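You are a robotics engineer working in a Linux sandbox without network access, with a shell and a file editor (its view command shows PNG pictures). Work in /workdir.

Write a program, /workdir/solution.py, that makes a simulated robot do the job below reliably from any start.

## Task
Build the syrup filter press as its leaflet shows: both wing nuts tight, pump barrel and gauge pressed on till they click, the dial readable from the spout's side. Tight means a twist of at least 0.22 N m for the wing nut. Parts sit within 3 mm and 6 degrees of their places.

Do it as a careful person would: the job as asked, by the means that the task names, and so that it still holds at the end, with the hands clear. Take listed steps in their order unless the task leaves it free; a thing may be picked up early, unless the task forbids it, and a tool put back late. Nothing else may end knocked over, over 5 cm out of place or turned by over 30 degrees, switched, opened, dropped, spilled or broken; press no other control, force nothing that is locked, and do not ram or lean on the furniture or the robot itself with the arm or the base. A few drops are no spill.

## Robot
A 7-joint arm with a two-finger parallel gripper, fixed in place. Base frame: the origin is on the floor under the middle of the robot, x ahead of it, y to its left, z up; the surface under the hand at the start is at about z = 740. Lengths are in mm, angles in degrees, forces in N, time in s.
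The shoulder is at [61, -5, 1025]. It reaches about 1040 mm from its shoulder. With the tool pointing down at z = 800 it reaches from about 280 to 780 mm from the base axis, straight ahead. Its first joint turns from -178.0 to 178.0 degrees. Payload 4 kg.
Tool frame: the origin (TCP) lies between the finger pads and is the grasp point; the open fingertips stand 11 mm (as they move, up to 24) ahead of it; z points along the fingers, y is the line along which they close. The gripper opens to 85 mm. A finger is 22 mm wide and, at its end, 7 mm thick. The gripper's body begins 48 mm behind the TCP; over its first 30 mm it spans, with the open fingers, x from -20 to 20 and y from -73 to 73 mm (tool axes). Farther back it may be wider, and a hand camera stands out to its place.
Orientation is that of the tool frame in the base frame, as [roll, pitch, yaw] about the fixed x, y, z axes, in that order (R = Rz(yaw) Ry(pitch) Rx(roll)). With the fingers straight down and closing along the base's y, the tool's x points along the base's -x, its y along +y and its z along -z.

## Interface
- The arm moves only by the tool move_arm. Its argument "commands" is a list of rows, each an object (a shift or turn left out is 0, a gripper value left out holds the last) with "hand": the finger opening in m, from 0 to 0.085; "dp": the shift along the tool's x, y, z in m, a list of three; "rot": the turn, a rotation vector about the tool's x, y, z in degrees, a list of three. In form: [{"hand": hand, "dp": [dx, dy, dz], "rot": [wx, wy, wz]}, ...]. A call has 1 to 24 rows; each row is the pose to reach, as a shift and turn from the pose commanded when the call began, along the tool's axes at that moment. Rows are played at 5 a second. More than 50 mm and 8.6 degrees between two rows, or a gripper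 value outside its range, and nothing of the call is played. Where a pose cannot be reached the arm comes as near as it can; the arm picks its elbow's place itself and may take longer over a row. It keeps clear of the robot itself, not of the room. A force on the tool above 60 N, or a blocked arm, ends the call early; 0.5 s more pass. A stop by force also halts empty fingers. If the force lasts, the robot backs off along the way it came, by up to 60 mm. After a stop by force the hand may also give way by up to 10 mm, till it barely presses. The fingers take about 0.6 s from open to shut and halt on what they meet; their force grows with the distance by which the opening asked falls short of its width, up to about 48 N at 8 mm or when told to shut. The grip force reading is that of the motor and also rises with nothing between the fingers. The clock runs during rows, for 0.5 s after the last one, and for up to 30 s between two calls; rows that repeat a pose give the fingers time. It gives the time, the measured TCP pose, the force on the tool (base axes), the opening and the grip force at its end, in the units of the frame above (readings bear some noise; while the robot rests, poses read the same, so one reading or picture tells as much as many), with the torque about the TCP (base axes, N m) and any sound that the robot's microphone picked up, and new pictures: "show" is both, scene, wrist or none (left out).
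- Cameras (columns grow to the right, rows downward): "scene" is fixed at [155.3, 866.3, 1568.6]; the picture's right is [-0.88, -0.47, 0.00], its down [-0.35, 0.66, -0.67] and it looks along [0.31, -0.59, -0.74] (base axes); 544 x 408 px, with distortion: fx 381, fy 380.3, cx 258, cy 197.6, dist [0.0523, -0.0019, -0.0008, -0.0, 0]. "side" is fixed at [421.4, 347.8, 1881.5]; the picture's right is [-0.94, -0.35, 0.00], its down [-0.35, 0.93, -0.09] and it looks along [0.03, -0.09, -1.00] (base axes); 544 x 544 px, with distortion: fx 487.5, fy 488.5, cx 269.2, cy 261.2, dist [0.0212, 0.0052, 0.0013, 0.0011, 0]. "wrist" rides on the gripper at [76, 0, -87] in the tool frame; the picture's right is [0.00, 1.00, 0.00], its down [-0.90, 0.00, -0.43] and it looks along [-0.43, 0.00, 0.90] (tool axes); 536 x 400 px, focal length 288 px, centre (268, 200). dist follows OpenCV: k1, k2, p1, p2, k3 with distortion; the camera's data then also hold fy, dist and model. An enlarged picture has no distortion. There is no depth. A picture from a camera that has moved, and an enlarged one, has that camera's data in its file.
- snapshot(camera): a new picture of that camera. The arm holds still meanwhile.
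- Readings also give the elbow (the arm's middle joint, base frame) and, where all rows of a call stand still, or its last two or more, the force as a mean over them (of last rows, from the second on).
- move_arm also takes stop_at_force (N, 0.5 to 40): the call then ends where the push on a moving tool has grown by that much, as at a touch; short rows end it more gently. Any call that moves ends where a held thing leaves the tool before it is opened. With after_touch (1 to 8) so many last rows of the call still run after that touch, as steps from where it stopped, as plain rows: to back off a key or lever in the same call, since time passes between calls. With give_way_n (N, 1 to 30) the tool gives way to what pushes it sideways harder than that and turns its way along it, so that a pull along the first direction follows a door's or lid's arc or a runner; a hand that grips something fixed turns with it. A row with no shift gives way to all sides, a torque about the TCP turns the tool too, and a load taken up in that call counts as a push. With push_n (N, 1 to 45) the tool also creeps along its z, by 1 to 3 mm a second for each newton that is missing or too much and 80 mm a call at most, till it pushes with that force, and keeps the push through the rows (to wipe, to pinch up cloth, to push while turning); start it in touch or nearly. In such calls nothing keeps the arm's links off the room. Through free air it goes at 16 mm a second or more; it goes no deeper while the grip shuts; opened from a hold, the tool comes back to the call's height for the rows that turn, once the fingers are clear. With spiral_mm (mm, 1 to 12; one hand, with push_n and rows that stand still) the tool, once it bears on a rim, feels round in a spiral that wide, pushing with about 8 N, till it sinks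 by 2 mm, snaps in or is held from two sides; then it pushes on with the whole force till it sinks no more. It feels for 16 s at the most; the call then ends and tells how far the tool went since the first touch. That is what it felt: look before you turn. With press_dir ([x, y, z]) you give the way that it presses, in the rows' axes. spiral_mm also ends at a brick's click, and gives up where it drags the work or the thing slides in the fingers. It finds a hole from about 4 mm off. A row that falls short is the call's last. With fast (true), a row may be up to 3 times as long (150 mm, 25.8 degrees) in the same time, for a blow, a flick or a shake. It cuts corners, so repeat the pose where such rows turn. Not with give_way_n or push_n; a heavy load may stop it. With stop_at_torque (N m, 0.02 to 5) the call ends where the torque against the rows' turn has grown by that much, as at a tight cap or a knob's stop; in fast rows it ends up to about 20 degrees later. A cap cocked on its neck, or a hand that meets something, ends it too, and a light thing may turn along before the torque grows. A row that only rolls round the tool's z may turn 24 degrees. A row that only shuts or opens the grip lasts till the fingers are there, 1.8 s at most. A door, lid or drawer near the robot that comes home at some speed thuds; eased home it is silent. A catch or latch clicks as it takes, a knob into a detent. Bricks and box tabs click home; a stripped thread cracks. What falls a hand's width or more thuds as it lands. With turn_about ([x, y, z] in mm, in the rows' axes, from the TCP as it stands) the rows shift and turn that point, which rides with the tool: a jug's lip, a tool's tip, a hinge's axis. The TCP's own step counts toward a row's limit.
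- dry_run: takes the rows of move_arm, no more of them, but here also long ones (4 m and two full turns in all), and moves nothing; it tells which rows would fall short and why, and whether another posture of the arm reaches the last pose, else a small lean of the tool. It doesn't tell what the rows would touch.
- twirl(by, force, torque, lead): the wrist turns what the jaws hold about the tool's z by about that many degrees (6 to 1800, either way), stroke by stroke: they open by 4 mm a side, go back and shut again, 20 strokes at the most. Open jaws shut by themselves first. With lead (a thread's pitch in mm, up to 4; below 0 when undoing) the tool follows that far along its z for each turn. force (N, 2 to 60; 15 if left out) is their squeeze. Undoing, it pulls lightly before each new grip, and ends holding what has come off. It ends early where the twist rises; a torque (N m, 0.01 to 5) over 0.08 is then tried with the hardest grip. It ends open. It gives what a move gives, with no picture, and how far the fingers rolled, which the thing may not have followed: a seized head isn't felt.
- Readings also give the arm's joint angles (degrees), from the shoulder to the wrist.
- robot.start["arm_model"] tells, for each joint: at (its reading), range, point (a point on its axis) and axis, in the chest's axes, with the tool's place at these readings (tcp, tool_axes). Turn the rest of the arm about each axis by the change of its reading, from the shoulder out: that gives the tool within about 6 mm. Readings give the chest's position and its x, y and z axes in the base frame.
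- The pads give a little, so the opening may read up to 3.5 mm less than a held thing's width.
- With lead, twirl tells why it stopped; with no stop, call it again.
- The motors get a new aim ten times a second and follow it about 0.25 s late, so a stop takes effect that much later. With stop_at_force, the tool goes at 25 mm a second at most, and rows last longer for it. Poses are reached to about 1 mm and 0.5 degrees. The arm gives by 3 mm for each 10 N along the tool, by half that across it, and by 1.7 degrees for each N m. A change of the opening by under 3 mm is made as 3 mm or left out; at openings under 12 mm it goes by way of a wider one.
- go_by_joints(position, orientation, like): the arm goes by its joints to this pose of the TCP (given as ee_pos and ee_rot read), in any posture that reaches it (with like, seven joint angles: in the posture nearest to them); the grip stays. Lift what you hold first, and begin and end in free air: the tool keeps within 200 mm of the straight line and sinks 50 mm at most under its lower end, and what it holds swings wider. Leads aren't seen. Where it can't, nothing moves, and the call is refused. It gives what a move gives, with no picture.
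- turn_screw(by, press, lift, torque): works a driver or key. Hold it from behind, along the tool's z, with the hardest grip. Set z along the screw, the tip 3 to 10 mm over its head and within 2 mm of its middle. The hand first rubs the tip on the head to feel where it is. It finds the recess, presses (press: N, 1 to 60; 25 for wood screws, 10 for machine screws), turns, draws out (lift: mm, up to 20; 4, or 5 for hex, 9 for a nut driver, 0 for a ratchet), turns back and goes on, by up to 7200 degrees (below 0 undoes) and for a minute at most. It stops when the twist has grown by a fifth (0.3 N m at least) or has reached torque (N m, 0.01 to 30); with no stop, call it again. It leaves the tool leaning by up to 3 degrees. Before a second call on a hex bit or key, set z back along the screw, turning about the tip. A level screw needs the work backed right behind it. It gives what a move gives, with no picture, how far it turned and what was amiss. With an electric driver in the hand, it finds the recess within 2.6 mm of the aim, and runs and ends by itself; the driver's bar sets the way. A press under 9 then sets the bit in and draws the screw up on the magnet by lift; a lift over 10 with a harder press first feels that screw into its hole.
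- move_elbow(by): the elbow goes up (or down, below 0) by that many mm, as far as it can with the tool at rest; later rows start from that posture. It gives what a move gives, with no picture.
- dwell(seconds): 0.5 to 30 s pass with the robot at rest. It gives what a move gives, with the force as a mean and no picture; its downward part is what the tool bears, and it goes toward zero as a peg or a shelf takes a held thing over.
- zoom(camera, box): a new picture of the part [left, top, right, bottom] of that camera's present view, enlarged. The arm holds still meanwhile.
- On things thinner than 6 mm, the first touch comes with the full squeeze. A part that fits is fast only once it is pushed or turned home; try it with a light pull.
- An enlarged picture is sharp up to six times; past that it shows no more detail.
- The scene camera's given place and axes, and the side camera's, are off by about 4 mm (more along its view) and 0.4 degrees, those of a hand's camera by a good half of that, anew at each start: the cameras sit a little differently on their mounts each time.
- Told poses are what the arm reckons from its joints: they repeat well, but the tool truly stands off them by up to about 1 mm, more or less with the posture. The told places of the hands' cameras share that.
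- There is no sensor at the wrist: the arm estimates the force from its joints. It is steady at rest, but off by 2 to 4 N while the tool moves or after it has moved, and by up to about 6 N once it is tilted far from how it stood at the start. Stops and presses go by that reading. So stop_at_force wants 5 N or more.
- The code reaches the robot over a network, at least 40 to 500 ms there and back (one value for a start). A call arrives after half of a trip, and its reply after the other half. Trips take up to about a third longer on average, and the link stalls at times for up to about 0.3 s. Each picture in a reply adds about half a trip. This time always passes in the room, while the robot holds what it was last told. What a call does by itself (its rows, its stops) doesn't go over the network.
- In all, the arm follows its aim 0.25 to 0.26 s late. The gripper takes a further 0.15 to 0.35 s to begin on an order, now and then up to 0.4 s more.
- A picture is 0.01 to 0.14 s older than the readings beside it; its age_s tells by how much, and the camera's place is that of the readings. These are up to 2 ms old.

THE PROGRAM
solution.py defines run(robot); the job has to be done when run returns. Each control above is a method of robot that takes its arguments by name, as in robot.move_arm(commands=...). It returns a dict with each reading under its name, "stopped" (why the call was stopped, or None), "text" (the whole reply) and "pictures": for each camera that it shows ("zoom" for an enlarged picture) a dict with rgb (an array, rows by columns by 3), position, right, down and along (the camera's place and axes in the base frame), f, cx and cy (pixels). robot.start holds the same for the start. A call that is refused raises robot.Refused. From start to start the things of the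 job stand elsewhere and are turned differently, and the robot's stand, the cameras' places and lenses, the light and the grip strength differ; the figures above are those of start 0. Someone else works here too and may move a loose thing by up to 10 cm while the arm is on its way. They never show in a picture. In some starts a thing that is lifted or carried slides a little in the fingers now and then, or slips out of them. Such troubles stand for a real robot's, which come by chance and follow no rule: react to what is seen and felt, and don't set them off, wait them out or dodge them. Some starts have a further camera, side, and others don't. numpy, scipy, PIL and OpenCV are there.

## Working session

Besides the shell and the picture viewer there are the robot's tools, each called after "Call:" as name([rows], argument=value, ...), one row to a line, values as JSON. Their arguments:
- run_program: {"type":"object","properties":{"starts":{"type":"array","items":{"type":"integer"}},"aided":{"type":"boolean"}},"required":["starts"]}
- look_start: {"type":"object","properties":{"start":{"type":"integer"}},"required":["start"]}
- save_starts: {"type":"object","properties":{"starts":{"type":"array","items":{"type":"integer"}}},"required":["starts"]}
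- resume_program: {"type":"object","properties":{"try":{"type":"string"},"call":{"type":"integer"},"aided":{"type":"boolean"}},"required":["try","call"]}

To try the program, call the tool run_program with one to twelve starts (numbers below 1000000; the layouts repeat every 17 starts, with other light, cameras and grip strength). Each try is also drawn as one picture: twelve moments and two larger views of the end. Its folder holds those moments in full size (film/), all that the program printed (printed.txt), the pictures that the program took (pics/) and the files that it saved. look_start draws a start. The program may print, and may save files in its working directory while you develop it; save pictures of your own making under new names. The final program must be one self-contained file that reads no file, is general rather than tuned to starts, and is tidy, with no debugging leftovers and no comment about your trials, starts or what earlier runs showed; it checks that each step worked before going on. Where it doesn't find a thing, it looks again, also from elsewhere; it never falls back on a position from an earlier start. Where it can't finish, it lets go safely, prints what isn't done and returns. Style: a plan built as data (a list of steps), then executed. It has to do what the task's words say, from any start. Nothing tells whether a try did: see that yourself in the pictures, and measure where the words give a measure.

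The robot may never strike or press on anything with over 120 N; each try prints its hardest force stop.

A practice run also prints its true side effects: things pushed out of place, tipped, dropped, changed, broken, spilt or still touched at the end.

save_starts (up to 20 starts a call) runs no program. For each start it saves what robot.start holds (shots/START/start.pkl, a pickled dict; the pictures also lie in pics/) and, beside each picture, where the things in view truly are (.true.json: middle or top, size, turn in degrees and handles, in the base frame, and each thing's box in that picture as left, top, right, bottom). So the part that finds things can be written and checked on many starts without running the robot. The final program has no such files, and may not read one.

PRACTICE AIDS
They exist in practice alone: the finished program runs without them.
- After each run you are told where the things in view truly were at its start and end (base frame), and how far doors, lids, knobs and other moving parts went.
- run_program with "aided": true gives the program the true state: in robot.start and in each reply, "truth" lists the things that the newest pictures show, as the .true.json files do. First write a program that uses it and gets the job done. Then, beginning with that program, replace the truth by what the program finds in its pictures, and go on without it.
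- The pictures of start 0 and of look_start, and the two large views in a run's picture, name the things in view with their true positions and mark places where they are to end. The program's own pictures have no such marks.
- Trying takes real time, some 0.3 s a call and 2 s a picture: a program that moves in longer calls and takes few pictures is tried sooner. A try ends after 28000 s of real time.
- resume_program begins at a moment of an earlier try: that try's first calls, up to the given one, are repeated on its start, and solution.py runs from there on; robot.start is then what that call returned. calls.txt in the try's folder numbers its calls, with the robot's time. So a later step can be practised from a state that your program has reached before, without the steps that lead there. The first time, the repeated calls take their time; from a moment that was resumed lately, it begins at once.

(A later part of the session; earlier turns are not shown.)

```bash
cd /workdir; d=$(ls -d runs/*_start95 | tail -1); echo $d; awk '/===== pump/{f=1} f' $d/log.txt | grep -v "CHECK\|tray\|search\| grip \|held" | cut -c1-130 | tail -32
```

```text
runs/033_start95
 1493 down TOUCH [0.1 0.3 -1.2] [1.1 -0.7 3.3] slant 69.40
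 1505 sits pump barrel [28.0 -286.1 -116.5] 0.04 0.04
 1517 measure barrel 0.60 [0.2 0.4 -1.5] [-0.2 -0.0 -0.4] k33
 1520 measure barrel 0.61 [0.2 0.0 -0.4] [0.0 0.0 -0.2] k34
 1526 gripped 32.00 39.20 [-2.6 0.5 0.0]
 1538 measure stand 0.65 [-0.2 0.5 0.4] [-0.0 0.0 -0.0] k36
 1538 measure head 0.58 [-0.3 -0.0 -0.9] [-0.0 -0.2 0.0] k37
 1545 over [-0.5 0.3 3.0] [0.2 0.1 -0.1] [-0.7 0.5 -1.4]
 1547 slide TOUCH [0.2 0.3 4.6] [-1.7 -0.6 -0.1]
 1554 sits pump barrel [0.2 -0.1 5.9] 0.54 0.54
 1567 touch TOUCH [0.3 0.8 3.0] [-1.1 0.4 0.3]
 1569 push 10 [0.3 0.2 0.0] [-2.6 0.5 10.0] 85.00
 1571 push 15 [1.1 0.3 -0.1] [-3.7 -0.1 14.8] 85.00
 1572 push 20 [1.4 0.5 -0.6] [-4.5 -0.6 19.8] 85.00
 1574 push 25 [1.5 0.6 -1.1] [-5.7 -1.2 24.8] 85.00
 1575    HEARD snap
 1575    STOP move_arm stopped in row 5: the force on the tool passed its limit at 60 N (the readings are from after the stop); th
 1575 push 30 [1.2 0.4 -5.7] [-2.4 0.6 0.9] 85.00
 1578 up [-0.9 -0.3 5.1] [-1.0 0.5 -0.5] 85.00
 1582 measure stand 0.79 [-0.0 -0.1 -0.3] [0.0 -0.0 0.1] k41
 1582 measure barrel 0.66 [0.1 0.1 -5.1] [0.0 0.1 5.0] k42
 1582 sits pump barrel [0.2 -0.0 0.8] 0.11 0.11
 1582 ===== plunger
 1590 sits plunger [66.4 -351.5 -133.2] 0.16 0.16
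 1595 measure plunger 0.59 [-0.2 -0.2 0.7] [0.0 -0.0 -0.4] k45
 1598 measure plunger 0.56 [0.1 0.4 -0.2] [0.0 -0.1 0.0] k46
 1604 gripped 29.20 36.00 [-0.3 0.6 0.4]
 1613 measure stand 0.64 [0.2 0.0 0.3] [0.0 0.0 -0.2] k48
 1613 measure barrel 0.68 [-0.1 0.1 -0.5] [0.0 -0.0 -0.2] k49
 1621 over [0.5 0.6 3.1] [0.3 -0.1 0.1] [-1.7 -0.5 -0.6]
 1625 slide None [-0.3 0.0 -1.2] [-0.4 1.5 3.1]
 1633 sits plunger [0.2 0.7 0.0] 0.99 0.99
```

```bash
cd /workdir && ls && cat build.sh final.sh && wc -l src/*.py && ./build.sh x_dev.py && python3 -c "import ast;ast.parse(open('solution.py').read())" && wc -l solution.py
```

```text
blob.py
blob_.py
build.sh
cal.pkl
dev.py
dg.sh
e1.py
e2.py
e3.py
e4.py
e5.py
e6.py
final.sh
fits.pkl
kin0.py
kv.py
lg.sh
lib0.py
mont.py
pics
prof.py
res.sh
runs
shots
solution.py
src
src_old1
src_old2
src_old3
src_old4
src_old5
src_old6
src_old7
start0
sub.py
t1.py
t_b.py
t_c.py
t_cal.py
t_close.py
t_col.py
t_col2.py
t_cp.py
t_d.py
t_dbg.py
t_dbg2.py
t_dbg3.py
t_drop.py
t_find.py
t_fit.py
t_g.py
t_gk.py
t_gs.py
t_held.py
t_k.py
t_m.py
t_near.py
t_plan.py
t_shape.py
t_slip.py
t_spot.py
t_sum.py
t_top.py
t_view.py
tab.py
v
x_dev.py
x_drop.py
x_exp.py
#!/bin/bash
# usage: build.sh [extra files]
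cd /workdir; cat src/*.py "$@" > solution.py; python3 -c "import ast;ast.parse(open('solution.py').read())"
#!/bin/bash
cd /workdir; cat src/*.py | grep -vE '^\s*(log|keep|keep_all|dev_start|checkpoint)\(' > ${1:-solution.py}; python3 -c "import ast;ast.parse(open('${1:-solution.py}').read())"
    96 src/a_base.py
   252 src/b_shapes.py
    58 src/c_kin.py
   186 src/d_pic.py
   210 src/e_find.py
   112 src/f_arm.py
   442 src/g_plan.py
   346 src/h_hand.py
   305 src/i_build.py
  2007 total
2069 solution.py
```

```bash
cd /workdir && cat src/a_base.py src/b_shapes.py src/c_kin.py
```

```text
"""Builds the syrup filter press: finds the parts with the hand camera, then works through PLAN."""
from dataclasses import dataclass, field
from functools import cache

import cv2
import numpy as np
from scipy.spatial import ConvexHull, KDTree
from scipy.spatial.transform import Rotation

# Lengths are in mm and angles in degrees. A pose is a 4 x 4 matrix in the base frame.

UP = np.array([0.0, 0.0, 1.0])
TABLE = 740.0


class Trouble(Exception):
    """A step did not work out; it may be tried again."""


# ---------------------------------------------------------------- poses

def pose(place=(0, 0, 0), turn=None):
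    result = np.eye(4)
    result[:3, 3] = place
    if turn is not None:
        result[:3, :3] = turn
    return result


def shift(x=0.0, y=0.0, z=0.0):
    return pose((x, y, z))


def spin(x=0.0, y=0.0, z=0.0):
    """A turn by a rotation vector."""
    return pose(turn=Rotation.from_rotvec([x, y, z], degrees=True).as_matrix())


def inverse(frame):
    return pose(-frame[:3, :3].T @ frame[:3, 3], frame[:3, :3].T)


def carry(frame, points):
    return np.asarray(points, float) @ frame[:3, :3].T + frame[:3, 3]


def turn_of(frame):
    return Rotation.from_matrix(frame[:3, :3]).as_rotvec(degrees=True)


def heading(vector):
    return np.degrees(np.arctan2(vector[1], vector[0]))


def angle(a, b):
    return np.degrees(np.arccos(np.clip(unit(a) @ unit(b), -1, 1)))


def wrap(degrees):
    return (degrees + 180) % 360 - 180


def length(vector):
    return np.sqrt(np.einsum("...i,...i", vector, vector))


def unit(vector):
    return np.asarray(vector, float) / np.maximum(length(vector), 1e-9)[..., None]


def between(a, b, share):
    """The pose at that share of the way from a to b."""
    turn = spin(*share * turn_of(inverse(a) @ b))
    return pose(a[:3, 3] + share * (b[:3, 3] - a[:3, 3]), (a @ turn)[:3, :3])


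def apart(a, b):
    """The distance and the angle between two poses."""
    return length((a - b)[:3, 3]), length(turn_of(inverse(a) @ b))


def levelled(frame):
    return pose(frame[:3, 3]) @ spin(z=heading(frame[:3, 0]))


def downward(place, yaw, lean=0.0):
    """A tool pose with the camera's side toward yaw; a lean above 0 raises that side."""
    return pose(place) @ spin(z=yaw) @ spin(y=-lean) @ spin(x=180)


MAP_CORNER, MAP_SIZE = np.array([-300, -800]), (1400, 1900)


def cells(points):
    """Where points lie in a map of the table with one cell for each square millimetre."""
    return np.clip(np.rint(points[..., :2]).astype(np.int32) - MAP_CORNER, 0, np.array(MAP_SIZE) - 1)


# ---------------------------------------------------------------- shapes

def ring(radius, z, at=(0, 0), count=None):
    turns = np.linspace(0, 2 * np.pi, count or int(np.clip(4 * radius, 20, 56)), endpoint=False)
    return np.c_[at[0] + radius * np.cos(turns), at[1] + radius * np.sin(turns), np.full(len(turns), z)]


def block(xs, ys, zs):
    return np.array([(x, y, z) for x in xs for y in ys for z in zs], float)


def turned(profile, at=(0, 0)):
    """Corners of a round body from its (radius, z) profile."""
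    count = len(ring(max(radius for radius, _ in profile), 0))
    return np.vstack([ring(radius, z, at, count) for radius, z in profile])


def rounded(corners, radius):
    """Corners of a body that is grown by the radius all round."""
    latitudes = np.radians(range(-90, 91, 30))
    ball = np.vstack([ring(radius * np.cos(latitude), radius * np.sin(latitude), count=12) for latitude in latitudes])
    points = (corners[:, None] + ball).reshape(-1, 3)
    return points[ConvexHull(points).vertices]


def spread_along(a, b, spacing):
    count = max(1, round(length(b - a) / spacing))
    return a + (np.arange(count)[:, None] + 0.5) / count * (b - a)


class Solid:
    """A convex body of one colour."""

    def __init__(self, colour, corners):
        self.colour, self.corners = colour, np.asarray(corners, float)
        self.hull = ConvexHull(self.corners)
        self.planes = np.unique(self.hull.equations.round(4), axis=0)
        self.hull_points = np.vstack([self.corners, self.scatter(int(self.hull.area / 1000) + 1)[0]])

    def edges(self, spacing):
        """Rows of: a point on an edge, the edge's direction, and the normals of its two faces."""
        normals = self.hull.equations[:, :3]
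        for face, (corners, neighbours) in enumerate(zip(self.hull.simplices, self.hull.neighbors)):
            for opposite, other in enumerate(neighbours):
                if other > face and normals[face] @ normals[other] < 0.99999:
                    a, b = self.corners[np.delete(corners, opposite)]
                    for point in spread_along(a, b, spacing):
                        yield np.r_[point, unit(b - a), normals[face], normals[other]]

    def skin(self, spacing):
        """Points all over the surface."""
        found = []
        for a, b, c in self.corners[self.hull.simplices]:
            count = int(max(length(b - a), length(c - a), length(c - b)) / spacing) + 1
            u, v = np.mgrid[:count + 1, :count + 1].reshape(2, -1, 1) / count
            found.append((a + u * (b - a) + v * (c - a))[(u + v)[:, 0] < 1.001])
        found = np.vstack(found)
        return found[np.unique(np.round(found / spacing * 1.5), axis=0, return_index=True)[1]]

    def scatter(self, count):
        """Evenly scattered points on the surface, and their normals."""
        a, b, c = self.corners[self.hull.simplices.T]
        areas = np.cumsum(length(np.cross(b - a, c - a)))
        faces = np.searchsorted(areas, (np.arange(count) + 0.5) / count * areas[-1])
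        u, v = (np.arange(count) * np.array([[0.7549], [0.5698]]) % 1)[..., None]
        points = a[faces] + np.sqrt(u) * ((1 - v) * (b - a)[faces] + v * (c - a)[faces])
        return points, self.hull.equations[faces, :3]

    def hides(self, eye, points, slack):
        """Which of the points lie behind this body (grown by slack) as seen from the eye."""
        start = self.planes[:, :3] @ eye + self.planes[:, 3] - slack
        rate = (points - eye) @ self.planes[:, :3].T + 1e-9
        crossing = -start / rate
        enter = np.where(rate < 0, crossing, 0).max(1)
        return enter < np.where(rate > 0, crossing, 1).min(1).clip(max=1)

    def tops(self, frame, places):
        """The height of this body's top over each place, or 0 beside it."""
        planes = self.planes @ inverse(frame)
        rise = planes[:, 2] + 1e-7
        levels = -(places @ planes[:, :2].T + planes[:, 3]) / rise
        top = levels[..., rise > 0].min(-1)
        return np.where(top >= levels[..., rise < 0].max(-1), top, 0)


class Shape:
    """Convex bodies, with marks on their level faces: (colour, closed outline, +1 on top or -1 below)."""

    def __init__(self, solids, marks=(), spacing=1.5):
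        self.solids, self.marks = [Solid(*solid) for solid in solids], marks
        rows = [row for solid in self.solids for row in solid.edges(spacing)]
        for _, outline, side in marks:
            for a, b in zip(outline, np.roll(outline, 1, 0)):
                rows += [np.r_[point, unit(b - a), side * UP, side * UP] for point in spread_along(a, b, spacing)]
        self.edges = np.array(rows).reshape(-1, 4, 3)
        facing = (self.edges[:, 2] * self.edges[:, 3]).sum(1)
        self.sharp = (facing < 0.85) | (facing > 0.999999)
        self.corners = np.vstack([solid.corners for solid in self.solids])
        self.unlike_wood = any(solid.colour not in (None, "wood", "brass", "steel") for solid in self.solids)
        self.middle = (self.corners.min(0) + self.corners.max(0)) / 2
        self.radius = length(self.corners - self.middle).max()

    @cache
    def skin(self, spacing):
        return np.vstack([solid.skin(spacing) for solid in self.solids])

    @cache
    def patches(self):
        """For each colour: points on the faces of that colour, and their normals scaled by the area around them."""
        found, total = {}, sum(solid.hull.area for solid in self.solids)
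        for solid in self.solids:
            count = int(60 + (400 + self.radius ** 2 / 25) * solid.hull.area / total)
            points, normals = solid.scatter(count)
            colours = np.full(count, solid.colour)
            for colour, outline, side in self.marks:
                rim = ConvexHull(outline[:, :2]).equations
                inside = (points[:, :2] @ rim[:, :2].T + rim[:, 2]).max(1) < 0
                colours = np.where(inside & (np.abs(points[:, 2] - outline[0, 2]) < 0.01), colour, colours)
            for point, normal, colour in zip(points, normals, colours):
                if colour and not self.hides(point + 0.6 * normal, point[None] + 0.5 * normal, 0)[0]:
                    found.setdefault(str(colour), []).append([point, normal * solid.hull.area / count])
        return {colour: np.float32(rows).transpose(1, 0, 2) for colour, rows in found.items()}

    def hides(self, eye, points, slack):
        return np.any([solid.hides(eye, points, slack) for solid in self.solids], axis=0)

    def outline(self, eye):
        """Points and directions of the edges that show from the eye, and how plainly: creases less than outlines."""
        points, directions = self.edges[:, 0], self.edges[:, 1]
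        faces = np.einsum("nij,nj->ni", self.edges[:, 2:], unit(eye - points))
        shown = (faces.max(1) > 0) & (self.sharp | (faces.min(1) <= 0))
        shown[shown] = ~self.hides(eye, points[shown], -0.15)
        crease = (faces.min(1) > 0) & (np.abs(faces[:, 0] - faces[:, 1]) > 1e-6)
        return points[shown], directions[shown], np.where(crease, 0.4, 1.0)[shown]


def joined(members):
    """One shape from several, each given with its frame."""
    solids = [(solid.colour, carry(frame, solid.corners)) for shape, frame in members for solid in shape.solids]
    marks = [(colour, carry(frame, outline), side) for shape, frame in members for colour, outline, side in shape.marks]
    return Shape(solids, marks, spacing=2.5)


# Each part's frame has its origin under its middle and z up, as it sits in the finished press.
# The stand's x points to the spout's end, and the spout is on its -y side.
ROD_X, ROD_TOP, BLOCK_TOP = 66.0, 138.0, 50.0
GAUGE_X, PUMP_X = 23.0, -21.0
PLATE_WIDTH = 58.0
NEEDLE = 225.0  # where the gauge's needle points when the dial reads from -y
THICKNESS = {"pad": 5.0, "frame": 12.0, "waffle": 12.0, "head": 15.0}


def plate(kind, colour, solids=(), window=None):
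    top = THICKNESS[kind]
    marks = []
    for z, side in ((top, 1), (0, -1)):
        marks += [(None, ring(5, z, (x, 0)), side) for x in (-ROD_X, ROD_X)]
        if window:
            marks.append((None, block(*window, [z])[[0, 1, 3, 2]], side))
    return Shape([(colour, block((-77.5, 77.5), (-29, 29), (0, top))), *solids], marks, 2.5)


def wing(side):
    profile = [(7, 1), (11.5, 2), (19, 12.1), (19, 23), (11.2, 23), (6.5, 11)]
    return [(side * x, y, z) for x, z in profile for y in (-2.25, 2.25)]


def tent_half(foot):
    """One half of the leaflet, which stands like a tent."""
    return [(x, y + layer, z) for x in (-210, 210) for y, z in ((foot, 0), (56, 265)) for layer in (-0.5, 0.5)]


def tray(depth, posts):
    """A tray with two rails across it, and posts given as (radius, top, x)."""
    walls = [block((-170, 170), (side * 124, side * 130), (0, depth)) for side in (-1, 1)]
    walls += [block((side * 164, side * 170), (-130, 130), (0, depth)) for side in (-1, 1)]
    rails = [block((-163, 163), (y - 4, y + 4), (6, 18)) for y in (-97, 13)]
    posts = [turned([(radius, 6), (radius, top)], (x, 88)) for radius, top, x in posts]
    return Shape([("wood", corners) for corners in [block((-169, 169), (-129, 129), (0, 6)), *walls, *rails, *posts]],
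                 spacing=5.0)


SHAPES = {
    "pad tray": tray(18, [(3.5, 18, 19), (3.5, 18, 109)]),
    "plate tray": tray(20, [(3.5, 18, -114), (18, 31, 75)]),
    "leaflet": Shape([("paper", tent_half(-96)), (None, tent_half(96))], spacing=5.0),
    "stand": Shape([("green", rounded(block((-85.8, 85.8), (-50.8, 50.8), (4, 10)), 4)),
                    ("green", block((-77.3, 77.3), (-28.6, 28.6), (14, BLOCK_TOP))),
                    *[(None, turned([(4, BLOCK_TOP), (4, ROD_TOP - 1.5), (3, ROD_TOP)], (x, 0)))
                      for x in (-ROD_X, ROD_X)],
                    ("brass", carry(shift(45, 0, 35) @ spin(x=90), turned([(4, 29), (4, 49)])))], spacing=2.5),
    "pad": plate("pad", "white"),
    "frame": plate("frame", "grey", window=((-49, 49), (-20, 20))),
    "waffle": plate("waffle", "black"),
    "head": plate("head", "green", [("brass", turned([(3.85, 15), (3.85, 25.5), (2.8, 27.3)], (GAUGE_X, 0))),
                                    ("brass", turned([(6.85, 15), (6.85, 24.6), (5.55, 26.4)], (PUMP_X, 0)))]),
    "nut": Shape([("brass", turned([(9, 0), (9, 11)])), ("brass", wing(1)), ("brass", wing(-1))],
                 [(None, ring(4.4, 11), 1), (None, ring(4.4, 0), -1)], 1.0),
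    "gauge": Shape([("brass", turned([(8, 0), (8, 13)])), ("grey", turned([(16, 13), (16, 13.2)])),
                    ("steel", turned([(16, 13.2), (18, 15.4), (18, 27.6), (17, 28.7)]))],
                   [("dial", ring(15.9, 28.7), 1), (None, ring(1.5, 28.7, count=48), 1), (None, ring(4.4, 0), -1)]),
    "barrel": Shape([("brass", turned([(17, 0), (17, 13)])), ("steel", turned([(16.6, 13), (16.6, 78.6)]))],
                    [("grey", ring(16.6, 78.6), 1), (None, ring(14.2, 80), 1), ("black", ring(12.5, 78.6), 1),
                     (None, ring(7, 0), -1)]),
    "plunger": Shape([("pale", turned([(12, 0), (12, 10)])), (None, turned([(4, 10), (4, 78)])),
                      ("pale", turned([(12, 51), (12, 61)])),
                      ("red", turned([(10, 78), (13.5, 80), (15, 83), (15, 95), (13.5, 100.5), (10, 104)]))]),
}


def fingertip(width):
    """How far the fingertips stand ahead of the TCP at this opening."""
    return np.sqrt(57 ** 2 - (width / 2 - 6) ** 2) - 32.7


def finger_pair(width, profile, layer):
    """Two mirrored bodies from an (x, z) profile at the fingertip, between two distances from the gripping face."""
    return [(None, [(end * x, side * (width / 2 + y), fingertip(width) + z)
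                    for x, z in profile for end in (-1, 1) for y in layer]) for side in (-1, 1)]


def pad_profile(margin=0.0):
    turns = np.radians(np.linspace(0, 90, 7))
    return [(11 + margin, -37.5), *zip(6 + margin + 5 * np.cos(turns), 5 * np.sin(turns) - 5)]


def finger_pads(width):
    """The two finger pads, rubber and backing, in the tool frame."""
    rubber, backing = (finger_pair(width, pad_profile(), layer) for layer in ((0, 1.5), (1.5, 6.6)))
    return Shape(rubber + backing, spacing=1.0)


@cache
def fingers(width, stroke=0.0, margin=0.0):
    """The room that the fingers need to close to this width from stroke further out, with a margin sideways."""
    return Shape(finger_pair(width, pad_profile(margin), (0, stroke / 2 + 7 + margin))
                 + finger_pair(width, [(8 + margin, -38), (8 + margin, -7)], (0, stroke / 2 + 14 + margin)), spacing=50)


@cache
def hand(width, near=False):
    """Behind the fingers: their links and the gripper's body, and unless near is set, the camera and the wrist."""
    half, tip = width / 2, fingertip(width)
    links = [(half, tip - 38), (half + 15, tip - 33), (half + 32, tip - 45), (64 + width / 8.5, tip - 82),
             (64 + width / 8.5, -100), (10, -100), (10, -70)]
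    bodies = [[(x, side * y, z) for x in (-19.5, 19.5) for y, z in links] for side in (-1, 1)]
    bodies += [block((-20, 20), (-45, 45), (-100, -53 if near else -48)), turned([(38, -135), (38, -97)]),
               block((-57, -20), (-20, 20), (-114, -77)), block((63, 101), (-15, 15), (-135, -75)),
               block((0, 80), (-47, 47), (-162, -133)), turned([(46, -360), (46, -135)])]
    return Shape([(None, corners) for corners in (bodies[:3] if near else bodies)], spacing=50)


# ---------------------------------------------------------------- the arm's joints

class Chain:
    """Forward and inverse kinematics from the robot's arm model, for many poses at once."""

    def __init__(self, start):
        model = start["arm_model"]
        chest = pose(start["chest position"], np.transpose(start["chest axes"]))
        self.at = np.array(model["at"])
        self.low, self.high = np.transpose(model["range"])
        self.low[5] = 0.0  # the wrist always bends the same way
        self.points = carry(chest, model["point"])
        self.axes = unit(np.array(model["axis"]) @ chest[:3, :3].T)
        self.tool = chest @ pose(model["tcp"], Rotation.from_matrix(np.transpose(model["tool_axes"])).as_matrix())
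        self.foot = self.points[0] * [1, 1, 0]

    def forward(self, joints):
        """Tool poses, and a point and the direction of each joint's axis."""
        joints = np.atleast_2d(joints)
        frames = np.tile(np.eye(4), (len(joints), 1, 1))
        step = frames.copy()
        points, axes = [], []
        for point, axis, turn in zip(self.points, self.axes, np.radians(joints - self.at).T):
            points.append(frames[:, :3, :3] @ point + frames[:, :3, 3])
            axes.append(frames[:, :3, :3] @ axis)
            step[:, :3, :3] = Rotation.from_rotvec(turn[:, None] * axis).as_matrix()
            step[:, :3, 3] = point - step[:, :3, :3] @ point
            frames = frames @ step
        return frames @ self.tool, np.stack(points, 1), np.stack(axes, 1)

    def solve(self, tools, swivel=0.0):
        """Joint angles with the third joint at swivel, and how far each set is from its limits."""
        tools = np.reshape(tools, (-1, 4, 4))
        wrists = tools[:, :3, 3] - 310 * tools[:, :3, 2] - self.foot
        bearing = np.degrees(np.arctan2(wrists[:, 1], wrists[:, 0]))
        joints = np.tile([0.0, 35, swivel, 85, 0, 60, 0], (len(tools), 1))
        joints[:, 0] = bearing + 0.7 * swivel
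        joints[:, 6] = np.degrees(np.arctan2(tools[:, 1, 1], tools[:, 0, 1])) + 90 - bearing
        free = [0, 1, 3, 4, 5, 6]
        for _ in range(40):
            reached, points, axes = self.forward(joints)
            turn = Rotation.from_matrix(tools[:, :3, :3] @ reached[:, :3, :3].transpose(0, 2, 1)).as_rotvec()
            miss = np.hstack([(tools - reached)[:, :3, 3] / 300, turn])
            if np.abs(miss).max() < 2e-4:
                break
            levers = np.cross(axes, reached[:, None, :3, 3] - points) / 300
            slopes = np.concatenate([levers, axes], 2)[:, free]
            normal = slopes @ slopes.transpose(0, 2, 1) + 1e-3 * np.eye(6)
            step = np.degrees(np.linalg.solve(normal, slopes @ miss[..., None])[..., 0])
            joints[:, free] += step / np.maximum(1, np.abs(step).max(1, keepdims=True) / 25)
            joints[:, 3] = np.maximum(joints[:, 3], 3)
            flipped = joints[:, 5] < 0
            joints[flipped, 4:] = joints[flipped, 4:] * [1, -1, 1] + [180, 0, 180]
        joints = wrap(joints)
        margin = np.minimum(joints - self.low, self.high - joints).min(1)
        return joints, np.where(length(miss) < 0.005, margin, -99.0)
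```

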